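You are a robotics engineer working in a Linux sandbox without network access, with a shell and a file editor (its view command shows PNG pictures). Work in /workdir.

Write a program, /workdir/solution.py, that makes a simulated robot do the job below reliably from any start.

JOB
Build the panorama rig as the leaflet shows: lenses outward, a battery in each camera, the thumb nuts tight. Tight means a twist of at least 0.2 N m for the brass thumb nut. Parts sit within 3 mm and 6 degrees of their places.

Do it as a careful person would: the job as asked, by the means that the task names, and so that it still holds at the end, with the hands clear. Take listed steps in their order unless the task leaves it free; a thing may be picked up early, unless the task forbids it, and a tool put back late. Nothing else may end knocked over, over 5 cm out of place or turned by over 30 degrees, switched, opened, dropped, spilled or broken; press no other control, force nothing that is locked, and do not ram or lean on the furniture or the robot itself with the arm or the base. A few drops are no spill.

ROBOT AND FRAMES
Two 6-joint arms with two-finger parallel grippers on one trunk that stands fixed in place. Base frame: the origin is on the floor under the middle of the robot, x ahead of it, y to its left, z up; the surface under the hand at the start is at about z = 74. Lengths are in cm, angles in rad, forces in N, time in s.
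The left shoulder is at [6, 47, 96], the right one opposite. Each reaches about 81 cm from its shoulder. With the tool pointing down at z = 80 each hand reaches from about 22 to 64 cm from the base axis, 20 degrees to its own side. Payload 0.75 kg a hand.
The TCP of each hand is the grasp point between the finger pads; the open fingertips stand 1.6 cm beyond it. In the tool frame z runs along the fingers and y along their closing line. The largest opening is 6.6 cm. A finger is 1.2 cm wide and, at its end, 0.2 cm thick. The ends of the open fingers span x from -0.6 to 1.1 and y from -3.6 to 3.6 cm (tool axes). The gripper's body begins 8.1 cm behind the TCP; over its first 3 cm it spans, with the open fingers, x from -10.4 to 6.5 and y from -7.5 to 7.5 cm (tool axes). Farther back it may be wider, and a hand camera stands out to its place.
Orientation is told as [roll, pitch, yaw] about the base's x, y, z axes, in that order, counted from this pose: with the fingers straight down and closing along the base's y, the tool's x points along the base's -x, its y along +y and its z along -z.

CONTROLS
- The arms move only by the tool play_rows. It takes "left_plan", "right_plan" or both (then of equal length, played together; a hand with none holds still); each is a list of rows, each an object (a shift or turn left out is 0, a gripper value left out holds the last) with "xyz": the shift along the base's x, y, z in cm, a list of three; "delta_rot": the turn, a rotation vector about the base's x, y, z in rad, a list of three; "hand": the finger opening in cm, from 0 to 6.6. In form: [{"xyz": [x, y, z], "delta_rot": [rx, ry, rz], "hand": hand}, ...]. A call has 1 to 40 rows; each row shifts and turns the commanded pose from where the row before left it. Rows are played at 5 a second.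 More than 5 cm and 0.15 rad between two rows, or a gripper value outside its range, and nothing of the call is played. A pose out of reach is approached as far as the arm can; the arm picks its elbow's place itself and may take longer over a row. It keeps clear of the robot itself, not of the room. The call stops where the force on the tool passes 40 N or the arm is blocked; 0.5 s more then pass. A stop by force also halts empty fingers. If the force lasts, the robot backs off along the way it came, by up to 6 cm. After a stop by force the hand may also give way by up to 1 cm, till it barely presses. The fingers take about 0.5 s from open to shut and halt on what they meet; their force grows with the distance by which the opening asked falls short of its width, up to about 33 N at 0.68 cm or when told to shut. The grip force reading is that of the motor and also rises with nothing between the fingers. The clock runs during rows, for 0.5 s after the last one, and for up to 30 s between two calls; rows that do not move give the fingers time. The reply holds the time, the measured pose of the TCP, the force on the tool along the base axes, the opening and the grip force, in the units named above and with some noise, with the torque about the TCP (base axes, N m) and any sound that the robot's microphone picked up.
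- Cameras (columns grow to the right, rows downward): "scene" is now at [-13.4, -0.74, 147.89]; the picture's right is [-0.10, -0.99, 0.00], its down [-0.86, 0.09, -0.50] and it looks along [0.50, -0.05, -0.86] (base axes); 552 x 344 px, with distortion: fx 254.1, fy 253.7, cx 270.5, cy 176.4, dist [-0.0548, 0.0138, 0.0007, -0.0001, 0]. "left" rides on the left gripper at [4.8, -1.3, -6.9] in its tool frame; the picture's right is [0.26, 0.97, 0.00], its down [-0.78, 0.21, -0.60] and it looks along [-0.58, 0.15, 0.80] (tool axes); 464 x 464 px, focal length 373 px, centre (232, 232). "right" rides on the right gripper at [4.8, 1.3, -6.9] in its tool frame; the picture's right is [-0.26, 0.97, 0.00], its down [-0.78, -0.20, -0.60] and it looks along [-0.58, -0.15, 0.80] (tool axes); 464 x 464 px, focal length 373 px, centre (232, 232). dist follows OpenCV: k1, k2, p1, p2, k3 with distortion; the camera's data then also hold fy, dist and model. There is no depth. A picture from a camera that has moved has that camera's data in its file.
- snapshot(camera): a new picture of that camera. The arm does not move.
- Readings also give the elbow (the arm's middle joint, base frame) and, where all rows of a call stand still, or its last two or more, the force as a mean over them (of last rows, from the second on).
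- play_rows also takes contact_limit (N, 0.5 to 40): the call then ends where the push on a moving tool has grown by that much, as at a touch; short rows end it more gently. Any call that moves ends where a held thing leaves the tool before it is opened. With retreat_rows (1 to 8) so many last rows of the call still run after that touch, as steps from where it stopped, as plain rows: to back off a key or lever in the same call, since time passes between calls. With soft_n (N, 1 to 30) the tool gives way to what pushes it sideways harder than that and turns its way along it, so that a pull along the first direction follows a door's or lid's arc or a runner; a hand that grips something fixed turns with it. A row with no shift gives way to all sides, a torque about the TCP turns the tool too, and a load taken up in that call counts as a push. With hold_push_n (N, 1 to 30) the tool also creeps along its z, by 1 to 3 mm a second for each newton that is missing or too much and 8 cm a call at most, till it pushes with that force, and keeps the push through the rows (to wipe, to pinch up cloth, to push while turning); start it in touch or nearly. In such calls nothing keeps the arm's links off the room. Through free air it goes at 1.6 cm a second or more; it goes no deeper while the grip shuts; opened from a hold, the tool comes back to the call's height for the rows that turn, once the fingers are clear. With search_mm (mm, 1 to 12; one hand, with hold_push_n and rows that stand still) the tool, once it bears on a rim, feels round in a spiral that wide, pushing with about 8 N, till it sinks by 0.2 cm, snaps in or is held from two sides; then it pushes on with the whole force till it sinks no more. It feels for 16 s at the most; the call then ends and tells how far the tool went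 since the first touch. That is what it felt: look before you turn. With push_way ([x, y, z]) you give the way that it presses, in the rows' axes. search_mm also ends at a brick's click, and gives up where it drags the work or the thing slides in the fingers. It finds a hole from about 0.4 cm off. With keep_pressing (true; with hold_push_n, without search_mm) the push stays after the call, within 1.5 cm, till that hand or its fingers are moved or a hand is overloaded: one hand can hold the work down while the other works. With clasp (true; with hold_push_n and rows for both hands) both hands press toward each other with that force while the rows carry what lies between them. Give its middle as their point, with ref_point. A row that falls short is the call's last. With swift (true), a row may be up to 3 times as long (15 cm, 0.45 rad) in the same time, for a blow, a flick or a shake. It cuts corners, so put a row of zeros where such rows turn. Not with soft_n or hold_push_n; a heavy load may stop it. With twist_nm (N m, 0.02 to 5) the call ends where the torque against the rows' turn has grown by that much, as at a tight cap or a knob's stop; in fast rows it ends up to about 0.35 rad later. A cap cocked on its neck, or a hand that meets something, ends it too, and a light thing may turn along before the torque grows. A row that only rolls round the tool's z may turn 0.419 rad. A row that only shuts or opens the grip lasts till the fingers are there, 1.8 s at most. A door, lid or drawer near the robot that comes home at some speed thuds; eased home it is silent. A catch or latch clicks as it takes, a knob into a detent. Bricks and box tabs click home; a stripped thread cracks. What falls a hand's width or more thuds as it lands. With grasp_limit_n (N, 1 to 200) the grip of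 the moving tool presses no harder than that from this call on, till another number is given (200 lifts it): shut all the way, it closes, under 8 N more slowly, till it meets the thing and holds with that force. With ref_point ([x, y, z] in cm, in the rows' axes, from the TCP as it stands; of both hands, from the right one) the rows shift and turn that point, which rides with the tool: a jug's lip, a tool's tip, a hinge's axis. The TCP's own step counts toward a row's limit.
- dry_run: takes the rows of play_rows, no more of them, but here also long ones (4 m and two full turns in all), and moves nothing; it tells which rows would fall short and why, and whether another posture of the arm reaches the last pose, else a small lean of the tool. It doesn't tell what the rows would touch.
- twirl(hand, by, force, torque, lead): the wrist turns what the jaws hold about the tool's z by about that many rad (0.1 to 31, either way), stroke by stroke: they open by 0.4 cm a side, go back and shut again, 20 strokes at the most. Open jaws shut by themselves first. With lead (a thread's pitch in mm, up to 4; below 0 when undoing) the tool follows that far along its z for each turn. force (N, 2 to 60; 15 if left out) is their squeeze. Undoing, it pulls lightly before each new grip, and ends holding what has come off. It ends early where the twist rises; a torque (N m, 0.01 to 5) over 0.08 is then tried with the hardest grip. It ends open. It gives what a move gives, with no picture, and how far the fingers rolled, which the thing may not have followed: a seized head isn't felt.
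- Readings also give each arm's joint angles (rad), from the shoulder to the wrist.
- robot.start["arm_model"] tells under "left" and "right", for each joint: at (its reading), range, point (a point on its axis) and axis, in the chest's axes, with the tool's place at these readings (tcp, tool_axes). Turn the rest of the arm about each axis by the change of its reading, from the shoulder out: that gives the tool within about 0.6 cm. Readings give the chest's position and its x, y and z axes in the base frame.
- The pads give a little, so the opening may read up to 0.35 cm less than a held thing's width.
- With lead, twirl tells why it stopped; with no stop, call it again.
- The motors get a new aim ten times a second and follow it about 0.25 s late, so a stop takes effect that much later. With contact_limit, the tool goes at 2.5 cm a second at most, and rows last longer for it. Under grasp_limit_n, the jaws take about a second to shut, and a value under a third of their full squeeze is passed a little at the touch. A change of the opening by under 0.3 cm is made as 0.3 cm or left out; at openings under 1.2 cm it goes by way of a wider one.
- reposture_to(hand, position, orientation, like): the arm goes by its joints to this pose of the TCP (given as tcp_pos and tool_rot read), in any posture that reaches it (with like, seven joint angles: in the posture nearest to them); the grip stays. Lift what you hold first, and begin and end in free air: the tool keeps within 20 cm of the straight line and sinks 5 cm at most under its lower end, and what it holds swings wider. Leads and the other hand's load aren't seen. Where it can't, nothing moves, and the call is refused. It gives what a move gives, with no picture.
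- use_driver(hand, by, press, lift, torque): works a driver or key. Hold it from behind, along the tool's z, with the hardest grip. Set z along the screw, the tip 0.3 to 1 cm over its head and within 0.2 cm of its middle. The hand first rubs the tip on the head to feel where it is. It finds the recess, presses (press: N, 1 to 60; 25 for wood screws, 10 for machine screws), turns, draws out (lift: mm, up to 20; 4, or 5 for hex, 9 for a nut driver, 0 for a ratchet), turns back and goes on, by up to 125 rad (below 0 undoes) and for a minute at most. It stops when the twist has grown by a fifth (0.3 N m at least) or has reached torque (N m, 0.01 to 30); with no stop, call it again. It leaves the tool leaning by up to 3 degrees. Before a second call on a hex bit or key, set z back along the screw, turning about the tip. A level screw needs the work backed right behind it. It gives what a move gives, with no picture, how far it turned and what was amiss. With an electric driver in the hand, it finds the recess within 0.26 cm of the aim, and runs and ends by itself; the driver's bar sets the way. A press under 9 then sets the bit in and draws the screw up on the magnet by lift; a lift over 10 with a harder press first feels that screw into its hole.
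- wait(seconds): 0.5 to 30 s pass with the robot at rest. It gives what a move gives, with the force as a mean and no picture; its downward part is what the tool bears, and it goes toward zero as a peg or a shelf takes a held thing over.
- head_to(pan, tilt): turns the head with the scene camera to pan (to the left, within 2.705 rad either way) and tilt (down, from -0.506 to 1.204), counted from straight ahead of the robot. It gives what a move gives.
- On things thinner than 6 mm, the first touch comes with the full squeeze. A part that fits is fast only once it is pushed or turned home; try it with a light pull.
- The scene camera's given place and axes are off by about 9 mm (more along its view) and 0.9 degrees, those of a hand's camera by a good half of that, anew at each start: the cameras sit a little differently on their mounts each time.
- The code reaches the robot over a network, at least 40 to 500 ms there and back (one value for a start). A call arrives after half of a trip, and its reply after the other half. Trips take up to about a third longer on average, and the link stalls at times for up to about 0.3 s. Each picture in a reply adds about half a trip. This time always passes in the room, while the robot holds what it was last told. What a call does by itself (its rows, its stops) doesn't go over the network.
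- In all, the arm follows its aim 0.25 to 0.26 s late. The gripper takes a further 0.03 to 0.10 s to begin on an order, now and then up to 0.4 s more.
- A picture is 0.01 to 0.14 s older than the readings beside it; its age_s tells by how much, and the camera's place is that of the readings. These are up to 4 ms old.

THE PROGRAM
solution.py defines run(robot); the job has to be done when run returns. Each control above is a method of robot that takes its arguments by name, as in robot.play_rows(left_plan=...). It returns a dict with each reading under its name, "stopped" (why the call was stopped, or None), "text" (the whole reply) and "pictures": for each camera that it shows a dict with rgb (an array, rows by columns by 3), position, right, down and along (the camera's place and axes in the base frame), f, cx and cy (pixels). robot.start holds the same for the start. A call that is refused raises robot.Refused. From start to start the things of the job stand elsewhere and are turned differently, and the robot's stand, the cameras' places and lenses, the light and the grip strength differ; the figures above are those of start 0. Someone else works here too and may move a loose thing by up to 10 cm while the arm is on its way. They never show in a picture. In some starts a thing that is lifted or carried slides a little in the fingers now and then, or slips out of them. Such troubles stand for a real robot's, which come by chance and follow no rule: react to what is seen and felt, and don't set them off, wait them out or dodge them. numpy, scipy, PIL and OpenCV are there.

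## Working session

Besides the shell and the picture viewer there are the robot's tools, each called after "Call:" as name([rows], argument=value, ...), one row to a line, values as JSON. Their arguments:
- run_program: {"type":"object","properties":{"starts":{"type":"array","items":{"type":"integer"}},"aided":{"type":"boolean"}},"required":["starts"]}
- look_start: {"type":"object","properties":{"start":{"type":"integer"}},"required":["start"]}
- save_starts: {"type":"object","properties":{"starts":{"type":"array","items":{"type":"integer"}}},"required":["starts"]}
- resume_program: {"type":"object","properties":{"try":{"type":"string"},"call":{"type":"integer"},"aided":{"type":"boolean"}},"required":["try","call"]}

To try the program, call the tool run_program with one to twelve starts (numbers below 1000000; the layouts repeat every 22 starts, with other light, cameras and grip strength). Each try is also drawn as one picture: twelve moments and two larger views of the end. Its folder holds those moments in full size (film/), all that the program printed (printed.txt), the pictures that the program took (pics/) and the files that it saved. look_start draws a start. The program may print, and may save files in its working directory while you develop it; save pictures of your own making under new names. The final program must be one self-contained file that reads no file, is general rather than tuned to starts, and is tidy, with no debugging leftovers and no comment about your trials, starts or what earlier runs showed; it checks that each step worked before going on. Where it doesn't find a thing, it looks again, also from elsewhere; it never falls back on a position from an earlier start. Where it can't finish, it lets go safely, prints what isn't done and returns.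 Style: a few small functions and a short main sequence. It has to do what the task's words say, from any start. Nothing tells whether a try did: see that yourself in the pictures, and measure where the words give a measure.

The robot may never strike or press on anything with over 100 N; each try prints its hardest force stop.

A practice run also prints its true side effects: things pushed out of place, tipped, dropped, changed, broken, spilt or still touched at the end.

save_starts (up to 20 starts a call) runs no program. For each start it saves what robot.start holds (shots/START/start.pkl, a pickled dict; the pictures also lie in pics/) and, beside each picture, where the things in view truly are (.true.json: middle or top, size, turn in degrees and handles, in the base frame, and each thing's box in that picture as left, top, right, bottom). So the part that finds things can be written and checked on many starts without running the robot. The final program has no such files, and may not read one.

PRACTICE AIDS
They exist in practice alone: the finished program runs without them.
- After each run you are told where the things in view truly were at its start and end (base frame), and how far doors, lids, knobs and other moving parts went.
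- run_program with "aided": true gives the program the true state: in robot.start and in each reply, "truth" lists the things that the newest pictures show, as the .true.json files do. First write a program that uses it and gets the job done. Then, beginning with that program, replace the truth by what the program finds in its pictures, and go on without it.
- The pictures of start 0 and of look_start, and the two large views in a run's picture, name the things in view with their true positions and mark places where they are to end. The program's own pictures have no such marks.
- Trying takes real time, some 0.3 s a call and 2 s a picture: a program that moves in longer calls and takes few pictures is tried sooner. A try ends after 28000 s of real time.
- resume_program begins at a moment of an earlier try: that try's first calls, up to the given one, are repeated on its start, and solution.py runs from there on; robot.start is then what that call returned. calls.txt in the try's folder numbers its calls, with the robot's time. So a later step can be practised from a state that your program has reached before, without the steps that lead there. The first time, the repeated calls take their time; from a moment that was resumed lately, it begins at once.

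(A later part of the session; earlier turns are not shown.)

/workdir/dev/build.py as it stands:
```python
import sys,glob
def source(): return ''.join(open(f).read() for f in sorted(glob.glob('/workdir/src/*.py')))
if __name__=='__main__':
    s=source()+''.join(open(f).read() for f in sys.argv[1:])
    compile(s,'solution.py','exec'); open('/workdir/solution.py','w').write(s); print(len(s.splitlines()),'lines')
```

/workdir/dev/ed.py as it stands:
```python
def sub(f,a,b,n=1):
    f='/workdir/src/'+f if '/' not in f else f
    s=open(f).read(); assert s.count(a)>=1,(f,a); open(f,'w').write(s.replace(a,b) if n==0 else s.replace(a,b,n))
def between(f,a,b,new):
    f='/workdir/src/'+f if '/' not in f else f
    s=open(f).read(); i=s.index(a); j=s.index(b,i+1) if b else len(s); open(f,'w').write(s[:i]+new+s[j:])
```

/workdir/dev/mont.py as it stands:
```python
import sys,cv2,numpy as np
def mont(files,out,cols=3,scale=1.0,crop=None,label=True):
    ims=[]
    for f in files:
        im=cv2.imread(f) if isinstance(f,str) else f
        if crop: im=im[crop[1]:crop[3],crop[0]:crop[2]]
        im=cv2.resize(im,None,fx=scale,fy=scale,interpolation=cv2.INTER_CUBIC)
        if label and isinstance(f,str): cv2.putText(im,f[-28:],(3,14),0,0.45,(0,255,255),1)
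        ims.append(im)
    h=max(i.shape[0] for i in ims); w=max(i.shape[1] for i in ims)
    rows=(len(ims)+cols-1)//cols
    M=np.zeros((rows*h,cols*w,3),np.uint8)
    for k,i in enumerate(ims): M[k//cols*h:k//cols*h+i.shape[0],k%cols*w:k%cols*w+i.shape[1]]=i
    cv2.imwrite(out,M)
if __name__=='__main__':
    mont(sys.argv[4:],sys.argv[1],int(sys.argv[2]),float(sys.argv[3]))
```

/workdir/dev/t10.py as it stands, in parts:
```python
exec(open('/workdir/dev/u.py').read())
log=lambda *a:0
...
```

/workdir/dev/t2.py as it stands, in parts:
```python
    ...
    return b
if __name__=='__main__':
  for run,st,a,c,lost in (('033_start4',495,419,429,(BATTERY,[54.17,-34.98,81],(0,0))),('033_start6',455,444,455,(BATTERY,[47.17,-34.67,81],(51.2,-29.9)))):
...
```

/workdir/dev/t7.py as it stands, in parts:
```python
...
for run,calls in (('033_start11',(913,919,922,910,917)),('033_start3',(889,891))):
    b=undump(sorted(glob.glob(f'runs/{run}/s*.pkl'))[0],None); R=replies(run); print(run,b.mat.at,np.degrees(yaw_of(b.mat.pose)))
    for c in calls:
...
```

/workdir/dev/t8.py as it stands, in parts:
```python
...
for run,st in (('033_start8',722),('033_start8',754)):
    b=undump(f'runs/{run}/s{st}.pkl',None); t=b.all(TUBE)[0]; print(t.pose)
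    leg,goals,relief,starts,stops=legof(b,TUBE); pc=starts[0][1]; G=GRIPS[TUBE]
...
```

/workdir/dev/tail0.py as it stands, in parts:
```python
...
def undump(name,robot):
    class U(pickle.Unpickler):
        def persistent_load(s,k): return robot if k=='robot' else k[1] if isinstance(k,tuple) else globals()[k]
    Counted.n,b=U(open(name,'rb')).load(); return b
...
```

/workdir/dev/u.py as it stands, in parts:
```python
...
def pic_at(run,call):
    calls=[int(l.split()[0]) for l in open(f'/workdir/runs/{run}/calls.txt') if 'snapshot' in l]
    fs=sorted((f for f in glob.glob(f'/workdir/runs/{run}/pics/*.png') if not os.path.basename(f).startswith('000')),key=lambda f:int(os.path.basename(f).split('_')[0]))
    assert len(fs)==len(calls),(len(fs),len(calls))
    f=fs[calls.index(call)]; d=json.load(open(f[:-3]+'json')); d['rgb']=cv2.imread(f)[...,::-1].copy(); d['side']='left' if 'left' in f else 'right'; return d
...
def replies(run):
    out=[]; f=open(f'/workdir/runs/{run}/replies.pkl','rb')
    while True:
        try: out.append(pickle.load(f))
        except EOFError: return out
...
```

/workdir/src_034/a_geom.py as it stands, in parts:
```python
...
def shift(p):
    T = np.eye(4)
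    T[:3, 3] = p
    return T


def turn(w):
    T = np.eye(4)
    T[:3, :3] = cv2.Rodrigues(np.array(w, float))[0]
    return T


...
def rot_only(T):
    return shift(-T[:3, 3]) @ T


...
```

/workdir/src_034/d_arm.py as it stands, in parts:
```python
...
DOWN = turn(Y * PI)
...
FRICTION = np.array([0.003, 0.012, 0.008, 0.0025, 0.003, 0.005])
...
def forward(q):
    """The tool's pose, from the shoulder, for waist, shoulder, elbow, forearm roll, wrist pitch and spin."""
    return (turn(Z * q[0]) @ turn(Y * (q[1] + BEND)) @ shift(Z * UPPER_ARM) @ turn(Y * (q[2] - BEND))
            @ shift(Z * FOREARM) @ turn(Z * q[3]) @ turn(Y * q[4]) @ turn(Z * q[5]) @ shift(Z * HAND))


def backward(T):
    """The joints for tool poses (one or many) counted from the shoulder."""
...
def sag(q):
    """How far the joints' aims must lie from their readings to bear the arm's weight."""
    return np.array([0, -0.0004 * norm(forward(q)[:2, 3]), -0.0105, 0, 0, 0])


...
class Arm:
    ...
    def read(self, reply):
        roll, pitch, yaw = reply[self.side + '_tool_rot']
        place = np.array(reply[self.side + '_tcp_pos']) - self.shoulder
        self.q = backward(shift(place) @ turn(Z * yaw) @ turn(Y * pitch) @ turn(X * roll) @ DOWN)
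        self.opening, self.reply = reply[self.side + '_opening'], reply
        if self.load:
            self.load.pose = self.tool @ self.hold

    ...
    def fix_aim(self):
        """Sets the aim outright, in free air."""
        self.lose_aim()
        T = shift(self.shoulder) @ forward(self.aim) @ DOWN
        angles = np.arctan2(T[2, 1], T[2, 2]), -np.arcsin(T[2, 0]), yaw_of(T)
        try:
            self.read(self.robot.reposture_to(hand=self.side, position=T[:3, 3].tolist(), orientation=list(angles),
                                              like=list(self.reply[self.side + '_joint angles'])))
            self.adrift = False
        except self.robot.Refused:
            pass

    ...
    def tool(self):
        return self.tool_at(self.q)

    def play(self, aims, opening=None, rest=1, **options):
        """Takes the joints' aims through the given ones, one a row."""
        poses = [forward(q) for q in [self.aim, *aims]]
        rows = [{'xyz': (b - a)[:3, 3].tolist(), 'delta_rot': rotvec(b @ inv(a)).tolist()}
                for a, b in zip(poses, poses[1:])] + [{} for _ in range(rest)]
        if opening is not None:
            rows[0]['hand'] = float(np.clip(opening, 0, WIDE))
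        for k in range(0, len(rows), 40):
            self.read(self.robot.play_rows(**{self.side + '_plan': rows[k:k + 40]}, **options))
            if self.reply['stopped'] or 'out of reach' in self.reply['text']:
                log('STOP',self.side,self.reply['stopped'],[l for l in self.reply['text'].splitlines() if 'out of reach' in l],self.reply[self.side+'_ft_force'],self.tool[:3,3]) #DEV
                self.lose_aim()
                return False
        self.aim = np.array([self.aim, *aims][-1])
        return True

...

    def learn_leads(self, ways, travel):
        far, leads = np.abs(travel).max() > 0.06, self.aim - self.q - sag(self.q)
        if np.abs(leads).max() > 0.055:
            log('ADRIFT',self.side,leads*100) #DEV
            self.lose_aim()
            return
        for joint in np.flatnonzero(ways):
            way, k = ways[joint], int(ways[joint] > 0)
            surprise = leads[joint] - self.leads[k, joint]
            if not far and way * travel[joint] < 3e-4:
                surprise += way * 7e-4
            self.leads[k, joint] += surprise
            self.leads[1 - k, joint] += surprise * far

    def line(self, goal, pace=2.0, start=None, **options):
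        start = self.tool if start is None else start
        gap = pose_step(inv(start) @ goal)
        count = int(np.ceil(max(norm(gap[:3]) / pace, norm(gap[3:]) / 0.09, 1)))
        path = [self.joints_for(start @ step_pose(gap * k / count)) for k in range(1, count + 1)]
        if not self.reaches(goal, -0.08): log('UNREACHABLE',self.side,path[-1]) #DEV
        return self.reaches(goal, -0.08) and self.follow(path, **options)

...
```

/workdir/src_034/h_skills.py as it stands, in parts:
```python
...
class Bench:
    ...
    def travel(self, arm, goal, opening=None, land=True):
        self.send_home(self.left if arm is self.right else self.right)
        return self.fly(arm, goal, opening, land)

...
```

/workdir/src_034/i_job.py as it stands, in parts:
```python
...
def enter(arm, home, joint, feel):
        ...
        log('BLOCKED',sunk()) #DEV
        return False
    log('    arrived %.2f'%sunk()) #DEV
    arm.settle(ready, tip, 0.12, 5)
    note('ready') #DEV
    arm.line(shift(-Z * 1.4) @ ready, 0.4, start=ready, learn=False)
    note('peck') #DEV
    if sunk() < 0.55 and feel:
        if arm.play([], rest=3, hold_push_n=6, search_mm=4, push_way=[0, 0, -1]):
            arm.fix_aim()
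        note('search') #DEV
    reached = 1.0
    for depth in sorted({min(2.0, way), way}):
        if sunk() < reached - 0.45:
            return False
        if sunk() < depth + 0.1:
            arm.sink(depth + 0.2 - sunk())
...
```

View /workdir/view/a.png

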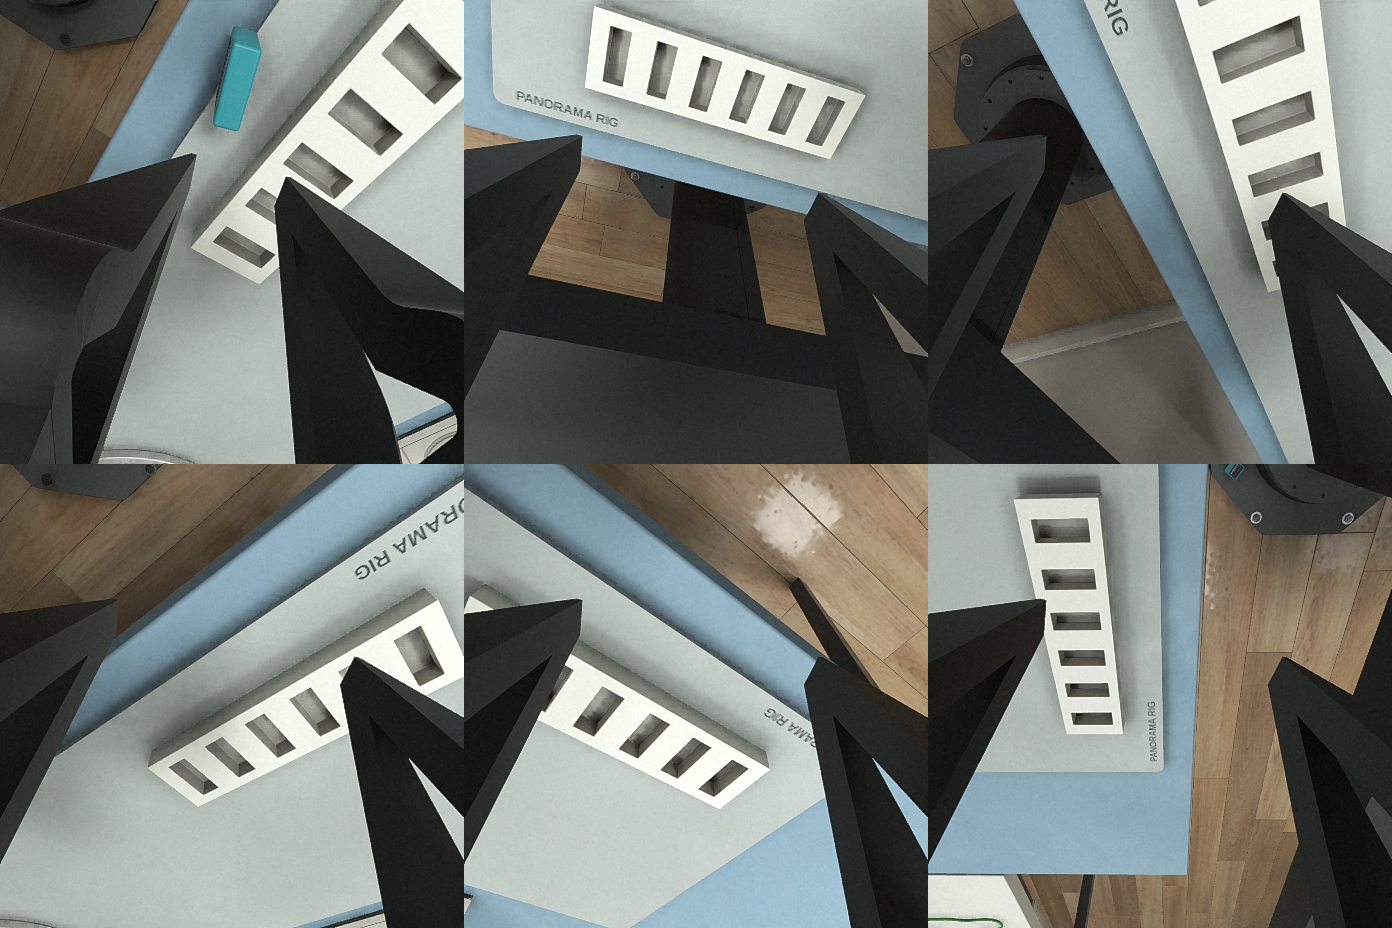

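```bash
cd /workdir; p(){ awk -v a=$2 -v b=$3 '{n=substr($1,2)+0; if(n>=a&&n<=b)print}' runs/034_start$1/log.txt | grep -vE "route|STATE" | cut -c1-140; echo; }; p 47 565 606 | grep -v seated; p 47 645 665; p 52 599 625; p 53 575 584; p 53 716 745; p 46 124 140; p 44 325 348| grep -v seated
```

```text
[568]   shut battery left [-0.3   0.17  0.18] 3.08 (3.2, 3.2, 0.36000000000000004) lean 45
[571]   hold battery 0.69 56 [ 0.05  0.01 -0.17] [ 0.37 -0.14 -0.64] 3.08
[573]   down [ 0.01 -0.22 -0.02]
[576]   refit battery 0.85 79 [ 0.08  0.03 -0.1 ] [ 0.06 -0.19 -3.65]
[576] leg battery [40.09 -2.69 76.4 ] right -> [ 47.52 -31.43  82.72] 0
[579]   refit battery 0.78 48 [ 0.09  0.23 -0.03] [ 4.8  -3.71 -0.48]
[586] MISSED battery [-0.04 -1.09 -0.04] [4.8, 5.4, -3.5]
[588] leg battery [40.18 -2.46 76.36] right -> [ 47.52 -31.43  82.72] 0
[590]   refit battery 0.33 45 [0.1  0.18 0.  ] [-0.4  -0.31  1.78]
[590] LOST battery [40.18 -2.46 76.36]
[590] search {'battery': 1} [array([40.18, -2.46, 76.36])]
[600] rig base 0.84 209 [-0.03  0.11 -0.09] [0.44 0.08 0.02]
[600]     battery [40.75 -1.55 75.36] 0.9 406 92
[600] leg battery [40.75 -1.55 75.36] left -> [36.5 -6.  76.5] None
[604]   refit battery 0.84 75 [-0.13 -0.3  -0.07] [ 0.99 -0.63  0.19]

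[647]   refit tube 0.67 57 [-0.02  0.01  0.01] [ 0.21 -0.12 -0.01]
[654] MISSED tube [0.19 0.56 0.43] [-8.6, -2.1, 1.3]
[656] leg tube [ 41.4  -27.53  79.5 ] right -> [ 55.06 -25.13  81.14] 0
[658]   refit tube 0.75 55 [ 0.   -0.01 -0.04] [-0.37  0.02 -0.  ]
[661]   shut tube right [-0.02 -0.22  0.11] 1.3 (1.4, 1.4, 0.0) lean 0
[665]   hold tube 0.82 61 [-0.07  0.02 -0.2 ] [-0.24 -1.23  0.  ] 1.28
[665]   refit base 0.75 81 [ 0.05 -0.01 -0.05] [ 0.   -0.    0.13]

[599]   seated tube 0.65 47 [0.04 0.04 0.07] [-0.32  0.52 -0.  ]
[599] leg tube [ 39.39 -17.99  79.49] right -> [ 53.34 -26.2   81.04] 0
[601]   refit tube 0.38 57 [-0.12 -0.03 -0.  ] [-0.7  -0.93  0.19]
[601] LOST tube [ 39.39 -17.99  79.49]
[601] search {'tube': 1} [array([ 39.39, -17.99,  79.49])]
[611] rig base 0.75 250 [-0.05  0.09  0.04] [ 0.12  0.18 -0.2 ]
[611]   seated tube 0.39 48 [-0.06 -0.12  0.38] [-2.12  1.35 -0.  ]
[611]     tube [ 39.14 -18.21  79.54] 0.8 416 0
[611] leg tube [ 39.14 -18.21  79.54] right -> [ 53.32 -26.12  81.04] 0
[614]   refit tube 0.62 59 [-0.01  0.02  0.01] [-0.24  0.14 -0.  ]
[617]   shut tube right [ 0.1   0.02 -0.09] 1.28 (1.4, 1.4, 0.0) lean 0
[621]   hold tube 0.67 60 [-0.02 -0.   -0.01] [-0.03  0.57  0.  ] 1.28
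[621]   refit base 0.64 94 [ 0.05 -0.1  -0.01] [-0.  -0.   0.1]
[622]     arrived -0.58
[622]     ready mm [0.28 0.22 5.8 ] rot [ 0.4  -0.05  0.08] F [1.6, 0.3, 3.7] 
[623]     peck mm [-0.06 -0.42 -9.52] rot [ 0.09 -0.17  0.2 ] F [2.4, 0.3, 2.3] 
[624]     down mm [  0.21  -0.05 -21.51] rot [ 0.13 -0.29  0.2 ] F [1.8, -1.1, 4.1] 
[625]     down mm [ -0.07  -0.67 -79.9 ] rot [-0.11 -0.02  0.21] F [0.2, -0.4, 2.8] 

[577]   refit battery 0.88 78 [-0.27  0.06 -0.08] [1.61 0.03 0.34]
[577] leg battery [35.16 -4.69 75.27] right -> [41.25 -3.5  76.5 ] None
[580]   refit battery 0.90 76 [-0.04  0.05 -0.  ] [ 0.52 -0.12 -0.05]
[581] ADRIFT right [-0.87  2.1  -0.19  4.59  0.14 -5.8 ]

[718] rig plate 0.81 1959 [ 0.03 -0.01  0.14] [-0.05  0.1   0.07]
[718] leg nut [ 49.19 -47.25  75.73] right -> [ 43.83 -35.03  85.18] 0
[720]   refit nut 0.81 46 [ 0.02  0.   -0.06] [-0.16  0.18  0.09]
[724]   shut nut right [-0.11 -0.01  0.2 ] 0.0 (2.6, 2.6, 0.26) lean 1
[724] MISSED nut [-0.09  0.04  0.27] [1.1, 0.8, 3.6]
[726] leg nut [ 49.21 -47.25  75.67] right -> [ 43.83 -35.03  85.18] 0
[728]   refit nut 0.00 46 [-0.06 -0.12  0.  ] [ 0.01  0.   -0.  ]
[728] LOST nut [ 49.21 -47.25  75.67]
[728] search {'nut': 1} [array([ 49.21, -47.25,  75.67])]
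[738] rig plate 0.82 264 [-0.01  0.05  0.12] [-0.24 -0.19 -0.08]
[738]   seated nut 0.15 58 [0.02 0.01 0.03] [-0.01 -0.04 -0.  ]
[738]   seated nut 0.00 0 [0. 0. 0.] [0. 0. 0.]
[738]   seated nut 0.12 22 [ 0.   -0.   -0.06] [-0.01  0.   -0.  ]
[738]     nut [ 57.04 -49.52  75.77] 0.86 209 0
[738] leg nut [ 57.04 -49.52  75.77] right -> [ 43.84 -35.01  85.18] 0
[740]   refit nut 0.77 46 [-0.   -0.02 -0.05] [-0.46 -0.29  0.14]
[745]   shut nut right [-0.05  0.09 -0.23] 2.44 (2.6, 2.6, 0.06) lean 0

[124]   refit camera 0.76 87 [-0.03  0.08  0.01] [ 0.21  0.   -0.41]
[124] leg camera [35.47  2.03 78.11] right -> [ 45.63 -28.49  79.19] 0
[127]   refit camera 0.82 83 [0.04 0.09 0.09] [-0.17  0.03 -0.16]
[132] MISSED camera [-0.43 -0.23  0.38] [1.4, 3.3, -3.2]
[134] leg camera [35.51  2.12 78.2 ] right -> [ 47.81 -34.03  79.19] 1
[136]   refit camera 0.82 87 [-0.05 -0.05  0.02] [-0.08  0.37  0.43]

[327]   shut camera left [-0.12 -0.04 -0.  ] 4.77 (4.6, np.float64(5.75), 3.48) lean 38
[331]   hold camera 0.22 25 [ 0.82 -0.08 -0.5 ] [-0.45 23.23  1.19] 4.62
[333]   down [ 0.11  0.02 -0.01]
[335] LOST camera [49.11 28.02 76.61]
[335] search {'camera': 1} [array([49.11, 28.02, 76.61])]
[345] rig base 0.00 0 [0. 0. 0.] [0. 0. 0.]
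[345]     camera [49.5  28.94 76.59] 0.93 307 80
[345] leg camera [49.5  28.94 76.59] left -> [ 31.25 -12.25  78.1 ] None
[347]   refit camera 0.86 74 [-0.03 -0.03 -0.04] [-0.04 -0.62  0.18]
```

```bash
cd /workdir; cat > dev/t11.py <<'EOF'
exec(open('/workdir/dev/u.py').read())
def trace(run,a,c,side='right'):
    st=max(int(f.split('/s')[-1][:-4]) for f in glob.glob(f'runs/{run}/s*.pkl') if int(f.split('/s')[-1][:-4])<=a)
    b=undump(f'runs/{run}/s{st}.pkl',None); R=replies(run); arm=getattr(b,side); print(run,'leads',arm.leads*100); q=None
    for k in range(a,c+1):
        n,kw,r=R[k-1]
        if n=='snapshot': print(k,'snap'); continue
        arm.read(r); rows=kw.get(side+'_plan',[])
        print(k,len(rows),'cmd',np.sum([x.get('xyz',[0,0,0]) for x in rows],0),'tool',arm.tool[:3,3],'q',arm.q if q is None else (arm.q-q)*100,'F',r[side+'_ft_force']); q=arm.q
if __name__=='__main__':
    trace('034_start47',577,587); trace('034_start47',645,654); trace('034_start46',125,132); trace('034_start51',415,422)
EOF
python3 dev/t11.py
```

```text
034_start47 leads [[-1.52 -0.57 -1.18 -0.29 -0.38 -1.12]
 [-0.46  1.59  0.97  0.11  4.11 -0.52]]
577 0 cmd 0.0 tool [ 30.53 -37.51 100.51] q [ 0.4  -0.32  2.09 -0.08  1.33  0.4 ] F [0.9, 0.0, 0.3]
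578 30 cmd [  8.97  35.29 -15.15] tool [39.52 -3.23 84.97] q [  54.11  119.3  -118.93   -1.15    8.16 -199.73] F [-6.5, -9.8, 0.4]
579 snap
580 6 cmd [ 0.3   1.29 -3.77] tool [39.97 -2.14 80.07] q [  0.03  -3.6   24.76   1.14 -39.31   0.52] F [10.6, 12.4, -3.4]
581 4 cmd [-0.4  -0.76  0.94] tool [39.24 -3.33 80.67] q [ 0.02 -1.21 -0.37 -0.76  8.55  0.02] F [-2.1, -2.7, -3.3]
582 4 cmd [ 0.6   1.28 -1.23] tool [40.17 -1.84 80.91] q [ 0.14  0.27 -0.71  0.37 -7.92  0.35] F [-8.3, -11.2, 2.4]
583 5 cmd [-1.36 -2.12 -1.19] tool [38.9  -3.33 80.09] q [ 0.23  1.2  -0.1  -0.01  9.1  -0.07] F [0.1, 0.0, 2.1]
584 4 cmd [ 2.12  2.   -1.25] tool [40.49 -1.54 78.51] q [ -0.21   3.57  -0.39  -0.64 -14.43  -0.12] F [-7.8, -9.5, 2.4]
585 4 cmd [-1.24 -1.58 -0.67] tool [39.25 -3.11 77.84] q [-0.29  0.83 -0.03  1.31  9.36 -0.08] F [-7.4, -9.1, 1.5]
586 5 cmd [0.77 2.09 1.6 ] tool [40.33 -1.51 78.16] q [ 0.51  0.07 -0.54 -1.13 -8.88  0.14] F [4.8, 5.4, -3.5]
587 2 cmd [0 0 0] tool [40.33 -1.5  78.18] q [ 0.01 -0.14  0.23 -0.   -0.29  0.01] F [4.1, 4.8, -4.1]
034_start47 leads [[-1.55 -0.24 -1.69  0.57 -0.13 -1.75]
 [-0.21  2.39 -0.04  1.23  4.32 -0.59]]
645 40 cmd [-12.07   9.99  -7.42] tool [ 41.63 -28.58  89.88] q [ 0.5   0.27  1.77 -0.06  1.12  1.7 ] F [0.3, -0.5, 2.3]
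646 6 cmd [-0.94  0.47 -0.29] tool [ 40.69 -28.13  89.47] q [ 2.45  0.69  0.61 -0.79  1.82 32.83] F [0.0, -1.0, 2.4]
647 snap
648 6 cmd [ 1.75  0.34 -4.07] tool [ 42.45 -27.49  85.61] q [ -0.48   6.58   4.56  -0.61 -20.2    0.96] F [0.4, 1.8, 4.1]
649 4 cmd [-1.78 -0.3   0.83] tool [ 40.58 -28.02  85.53] q [ 1.26 -1.    1.93 -0.43  6.46 -0.24] F [9.5, 3.9, -3.7]
650 4 cmd [ 2.08  0.38 -0.74] tool [ 42.15 -27.77  85.22] q [-1.76  0.78  0.    1.08 -7.93 -0.33] F [-4.9, -2.5, 1.1]
651 4 cmd [-1.44 -0.11  1.26] tool [ 40.61 -28.26  85.55] q [ 1.26 -0.28 -0.89 -1.25  9.76  0.7 ] F [0.2, -1.5, -3.9]
652 4 cmd [ 0.99  0.12 -4.13] tool [ 42.2  -27.48  82.67] q [ -0.59   5.68   2.46   0.9  -16.96  -0.64] F [2.3, 0.7, 2.9]
653 4 cmd [-1.43 -0.37  1.31] tool [ 40.59 -28.25  83.12] q [ 0.6  -1.61  0.77 -0.91  8.52  1.12] F [8.1, 3.7, -4.1]
654 4 cmd [ 1.78  0.46 -1.06] tool [ 41.96 -27.67  82.46] q [-0.77  2.22 -1.03  1.   -6.93 -1.57] F [-8.6, -2.1, 1.3]
034_start46 leads [[ 0.08 -0.13 -1.01 -0.35  1.01 -0.45]
 [ 0.64  2.21  0.01  0.29  1.63  0.36]]
125 0 cmd 0.0 tool [ 29.81 -38.25  99.88] q [ 0.35 -0.35  2.13  0.    1.33  0.33] F [1.7, 1.1, -0.8]
126 32 cmd [  5.55  40.41 -12.56] tool [35.48  1.69 86.78] q [  67.39  125.49 -137.36    0.14   16.16  224.31] F [-9.1, -15.5, -1.0]
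127 snap
128 5 cmd [ 0.42  0.39 -4.22] tool [35.85  2.38 82.68] q [  0.21   5.75   2.64  -0.43 -10.32   1.36] F [-1.1, -1.7, 2.9]
129 4 cmd [ 0.28 -0.09  1.51] tool [35.87  2.26 82.93] q [-0.05 -0.57  0.26 -0.25  0.51  0.09] F [11.1, 18.7, -2.6]
130 4 cmd [-0.32 -0.39 -4.16] tool [35.48  1.85 80.16] q [ 0.02  1.46  6.61  0.54 -7.03  0.02] F [-5.7, -8.9, 1.9]
131 4 cmd [0.61 0.76 0.82] tool [36.07  2.66 80.83] q [-0.13  2.14 -6.52 -0.02  2.13  0.07] F [-9.7, -14.9, 0.8]
132 4 cmd [-0.33 -0.62  0.46] tool [35.59  1.75 79.97] q [-0.27 -1.38  5.67  0.47 -1.42 -0.19] F [1.4, 3.3, -3.2]
034_start51 leads [[-0.73 -1.37 -1.45 -0.09  0.67 -0.65]
 [ 0.14  1.51 -0.82  0.32  1.06 -0.13]]
415 40 cmd [-6.55 26.59 -5.64] tool [50.9  -9.3  86.48] q [ 0.65  0.85  0.9   0.15  1.28 -0.12] F [-13.2, -11.8, -0.5]
416 19 cmd [-6.52  9.53 -1.55] tool [44.5   0.19 85.06] q [ 17.16   7.4   -8.05   6.32  -4.74 -84.94] F [-13.5, -15.0, 0.4]
417 snap
418 4 cmd [-0.13  1.18 -4.42] tool [44.27  1.57 81.01] q [ 1.78  7.47 -0.52  0.7  -9.02  0.5 ] F [-2.3, -3.8, 2.0]
419 2 cmd [ 0.33 -0.71 -0.63] tool [44.31  1.37 80.49] q [-0.35  0.7   0.34  0.26 -0.26  0.02] F [2.4, 4.3, 4.1]
420 4 cmd [-0.23  1.12 -2.02] tool [44.26  1.7  77.86] q [ 0.45  6.6  -4.27 -0.03 -1.01  0.64] F [-12.4, -15.7, 2.6]
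421 2 cmd [0.24 0.57 1.96] tool [44.52  2.29 78.73] q [ 0.39  0.05 -2.83 -0.3   0.61  0.78] F [6.3, 6.8, -3.4]
422 2 cmd [-0.02 -0.03 -0.05] tool [44.5   2.31 78.73] q [-0.01 -0.11  0.23  0.21 -0.21 -0.21] F [5.6, 6.1, -2.9]
```

```bash
cd /workdir; cat > dev/t12.py <<'EOF'
exec(open('/workdir/dev/u.py').read())
W={'left':[],'right':[]}
for run in sorted(glob.glob('runs/03[234]_*')):
    ws=[]
    for st in sorted(int(f.split('/s')[-1][:-4]) for f in glob.glob(f'{run}/s*.pkl')):
        b=undump(f'{run}/s{st}.pkl',None)
        for a in b.arms: W[a.side].append(np.diff(a.leads,axis=0)[0]*100)
        ws.append((st,W['right'][-1]))
    if '034_start47' in run: print([(s,round(w[4],1)) for s,w in ws])
for s in W: print(s); print(np.percentile(W[s],[0,1,5,25,50,75,95,99,100],axis=0))
print(FRICTION*200)
EOF
python3 dev/t12.py
```

```text
[(100, np.float64(0.9)), (148, np.float64(-0.5)), (164, np.float64(-0.8)), (178, np.float64(-0.8)), (195, np.float64(0.1)), (210, np.float64(0.1)), (227, np.float64(0.1)), (246, np.float64(0.1)), (271, np.float64(0.6)), (291, np.float64(0.6)), (318, np.float64(1.0)), (333, np.float64(1.0)), (351, np.float64(0.6)), (361, np.float64(0.6)), (379, np.float64(0.6)), (399, np.float64(2.0)), (414, np.float64(2.0)), (431, np.float64(1.7)), (446, np.float64(1.7)), (464, np.float64(2.0)), (481, np.float64(2.0)), (509, np.float64(2.1)), (525, np.float64(2.1)), (544, np.float64(4.5)), (559, np.float64(4.5)), (576, np.float64(4.5)), (588, np.float64(4.5)), (600, np.float64(4.5)), (615, np.float64(4.5)), (634, np.float64(4.4)), (644, np.float64(4.4)), (656, np.float64(4.4)), (683, np.float64(0.3)), (704, np.float64(-0.4)), (725, np.float64(-0.6)), (735, np.float64(-0.6)), (756, np.float64(-0.2)), (767, np.float64(-0.2)), (783, np.float64(0.7)), (801, np.float64(0.2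)), (827, np.float64(0.6)), (833, np.float64(0.6)), (991, np.float64(-0.0)), (1163, np.float64(-0.0))]
left
[[-0.47  0.05 -3.73 -2.48 -2.44 -2.59]
 [ 0.11  1.01 -2.13 -1.71 -1.45 -0.87]
 [ 0.34  1.6  -0.48 -0.81 -0.99 -0.39]
 [ 0.7   2.33  0.6   0.05 -0.28  0.31]
 [ 0.89  2.72  1.18  0.32  0.3   0.72]
 [ 1.08  3.25  1.75  0.58  0.84  1.06]
 [ 1.3   3.91  2.58  1.03  1.44  1.67]
 [ 1.49  4.58  3.61  1.75  2.07  2.39]
 [ 1.62  4.85  4.31  1.83  2.93  2.48]]
right
[[-0.51  0.38 -2.88 -1.46 -1.74 -3.28]
 [ 0.16  1.09 -0.8  -0.95 -1.08 -0.76]
 [ 0.43  1.6   0.04 -0.44 -0.53 -0.25]
 [ 0.7   2.12  0.84  0.01  0.08  0.42]
 [ 0.91  2.42  1.29  0.29  0.6   0.78]
 [ 1.09  2.75  1.69  0.5   1.12  1.02]
 [ 1.34  3.33  2.31  0.91  2.41  1.52]
 [ 1.52  4.    3.05  1.36  3.79  1.92]
 [ 1.88  4.96  3.92  2.68  4.49  3.48]]
[0.6 2.4 1.6 0.5 0.6 1. ]
```

```bash
cd /workdir; cat > /tmp/e7.py <<'EOF'
exec(open('/workdir/dev/ed.py').read())
sub('d_arm.py','''    def learn_leads(self, ways, travel):
''','''    def learn_leads(self, ways, travel):
        """Notes what each joint took. A long move shifts its leads both ways alike, a short one only its own way's."""
''')
between('d_arm.py','''            surprise = leads[joint] - self.leads[k, joint]''','''    def line(self''','''            lead = leads[joint] + way * 7e-4 * (not far and way * travel[joint] < 3e-4)
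            band = np.ptp(self.leads[:, joint]) if far else way * (lead - self.leads[1 - k, joint])
            self.leads[[k, 1 - k], joint] = lead, lead - way * np.clip(band, 0, 2 * FRICTION[joint] + 0.012)

''')
EOF
python3 /tmp/e7.py; sed -n '/def learn_leads/,/def line/p' src/d_arm.py
cat > dev/t13.py <<'EOF'
# offline: how well do rules for the leads predict the next short move's lead?
exec(open('/workdir/dev/u.py').read())
def events(run,side='right'):
    st=min(int(f.split('/s')[-1][:-4]) for f in glob.glob(f'{run}/s*.pkl')); b=undump(f'{run}/s{st}.pkl',None); arm=getattr(b,side); R=replies(run[5:])
    aim=forward(arm.aim); q0=arm.q; E=[]; ok=not arm.adrift
    for n,kw,r in R[st:]:
        if n=='snapshot' or r=='Refused': continue
        arm.read(r)
        if n=='reposture_to' and kw['hand']==side:
            ro,pi,ya=kw['orientation']; aim=shift(np.array(kw['position'])-arm.shoulder)@turn(Z*ya)@turn(Y*pi)@turn(X*ro)@DOWN; ok=True; E.append(None)
        elif side+'_plan' in kw:
            qs=[backward(aim)]
            for row in kw[side+'_plan']:
                aim=shift(aim[:3,3]+row.get('xyz',0))@turn(row.get('delta_rot',[0,0,0]))@rot_only(aim); qs.append(backward(aim))
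            if r['stopped'] or 'hold_push_n' in kw or 'out of reach' in r['text']: ok=False
            d=np.diff(qs,axis=0); ways=np.zeros(6)
            for x in d: ways=np.where(np.abs(x)>2e-4,np.sign(x),ways)
            L=qs[-1]-arm.q-sag(arm.q)
            if ok and ways.any() and kw[side+'_plan'][-1]=={} and np.abs(L).max()<0.055: E.append((ways,L,arm.q-q0))
        q0=arm.q
    return E
EE=[events(r) for r in sorted(glob.glob('runs/034_*'))]
def score(lo,hi,gain=1.0,pull=0):
    errs=[[] for _ in range(6)]
    for E in EE:
        leads=np.array([-FRICTION,FRICTION])
        for e in E:
            if e is None: leads=np.array([-FRICTION,FRICTION]); continue
            ways,L,tr=e; far=np.abs(tr).max()>0.06
            for j in np.flatnonzero(ways):
                w,k=ways[j],int(ways[j]>0)
                if np.abs(tr).max()<0.25 and w*tr[j]>3e-4: errs[j].append(L[j]-leads[k,j])
                band=leads[1,j]-leads[0,j]
                if not far: band+=gain*(w*(L[j]-leads[1-k,j])-band)
                else: band+=pull*(2*FRICTION[j]-band)
                leads[[k,1-k],j]=L[j],L[j]-w*np.clip(band,lo*FRICTION[j],2*FRICTION[j]+hi)
    print(lo,hi,gain,pull,'rms',np.array([np.sqrt(np.mean(np.square(e))) for e in errs])*100,'99%',np.array([np.percentile(np.abs(e),99) for e in errs])*100,'med',np.array([np.median(np.abs(e)) for e in errs])*100)
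for a in ((-99,9),(0,0.012),(0,0.006),(1,0.006),(0,0.012,0.5),(0,0.012,1,0.5),(0,0.012,0.5,0.3),(0,0.012,0.3,0.3),(2,0)): score(*a)
EOF
python3 dev/t13.py
```

```text
    def learn_leads(self, ways, travel):
        """Notes what each joint took. A long move shifts its leads both ways alike, a short one only its own way's."""
        far, leads = np.abs(travel).max() > 0.06, self.aim - self.q - sag(self.q)
        if np.abs(leads).max() > 0.055:
            log('ADRIFT',self.side,leads*100) #DEV
            self.lose_aim()
            return
        for joint in np.flatnonzero(ways):
            way, k = ways[joint], int(ways[joint] > 0)
            lead = leads[joint] + way * 7e-4 * (not far and way * travel[joint] < 3e-4)
            band = np.ptp(self.leads[:, joint]) if far else way * (lead - self.leads[1 - k, joint])
            self.leads[[k, 1 - k], joint] = lead, lead - way * np.clip(band, 0, 2 * FRICTION[joint] + 0.012)

    def line(self, goal, pace=2.0, start=None, **options):
-99 9 1.0 0 rms [0.29 0.8  0.78 0.45 1.22 0.63] 99% [0.97 2.42 2.3  1.41 5.21 1.8 ] med [0.15 0.36 0.44 0.25 0.47 0.36]
0 0.012 1.0 0 rms [0.29 0.74 0.73 0.39 0.74 0.57] 99% [0.93 2.08 2.12 1.12 2.14 1.56] med [0.15 0.36 0.43 0.23 0.45 0.35]
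0 0.006 1.0 0 rms [0.29 0.72 0.71 0.39 0.66 0.56] 99% [0.93 2.08 2.   1.08 1.82 1.53] med [0.15 0.34 0.42 0.23 0.42 0.34]
1 0.006 1.0 0 rms [0.26 0.63 0.66 0.4  0.68 0.54] 99% [0.76 1.79 1.84 1.13 1.85 1.47] med [0.15 0.32 0.4  0.25 0.44 0.33]
0 0.012 0.5 0 rms [0.26 0.69 0.69 0.37 0.72 0.53] 99% [0.77 1.94 1.95 1.03 2.05 1.45] med [0.15 0.36 0.41 0.22 0.43 0.32]
0 0.012 1 0.5 rms [0.3  0.66 0.66 0.38 0.64 0.52] 99% [0.81 1.85 1.87 1.08 1.71 1.38] med [0.17 0.33 0.41 0.24 0.42 0.32]
0 0.012 0.5 0.3 rms [0.28 0.65 0.65 0.38 0.62 0.52] 99% [0.78 1.94 1.85 1.04 1.66 1.38] med [0.17 0.33 0.4  0.23 0.4  0.33]
0 0.012 0.3 0.3 rms [0.29 0.65 0.65 0.39 0.61 0.52] 99% [0.77 1.94 1.85 1.07 1.66 1.38] med [0.17 0.33 0.4  0.24 0.4  0.33]
2 0 1.0 0 rms [0.32 0.69 0.72 0.42 0.64 0.54] 99% [0.81 2.4  1.95 1.12 1.71 1.42] med [0.19 0.34 0.43 0.29 0.42 0.34]
```

```bash
cd /workdir; cat > /tmp/e8.py <<'EOF'
exec(open('/workdir/dev/ed.py').read())
sub('d_arm.py','''            self.leads[[k, 1 - k], joint] = lead, lead - way * np.clip(band, 0, 2 * FRICTION[joint] + 0.012)
''','''            band = np.clip(band, FRICTION[joint], 2 * FRICTION[joint] + 0.006)
            self.leads[[k, 1 - k], joint] = lead, lead - way * band
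''')
EOF
python3 /tmp/e8.py; python3 dev/final.py | tail -2; python3 dev/build.py dev/tail0.py; cp -r src src_035
```

```text
long []
1777 lines
1860 lines
```

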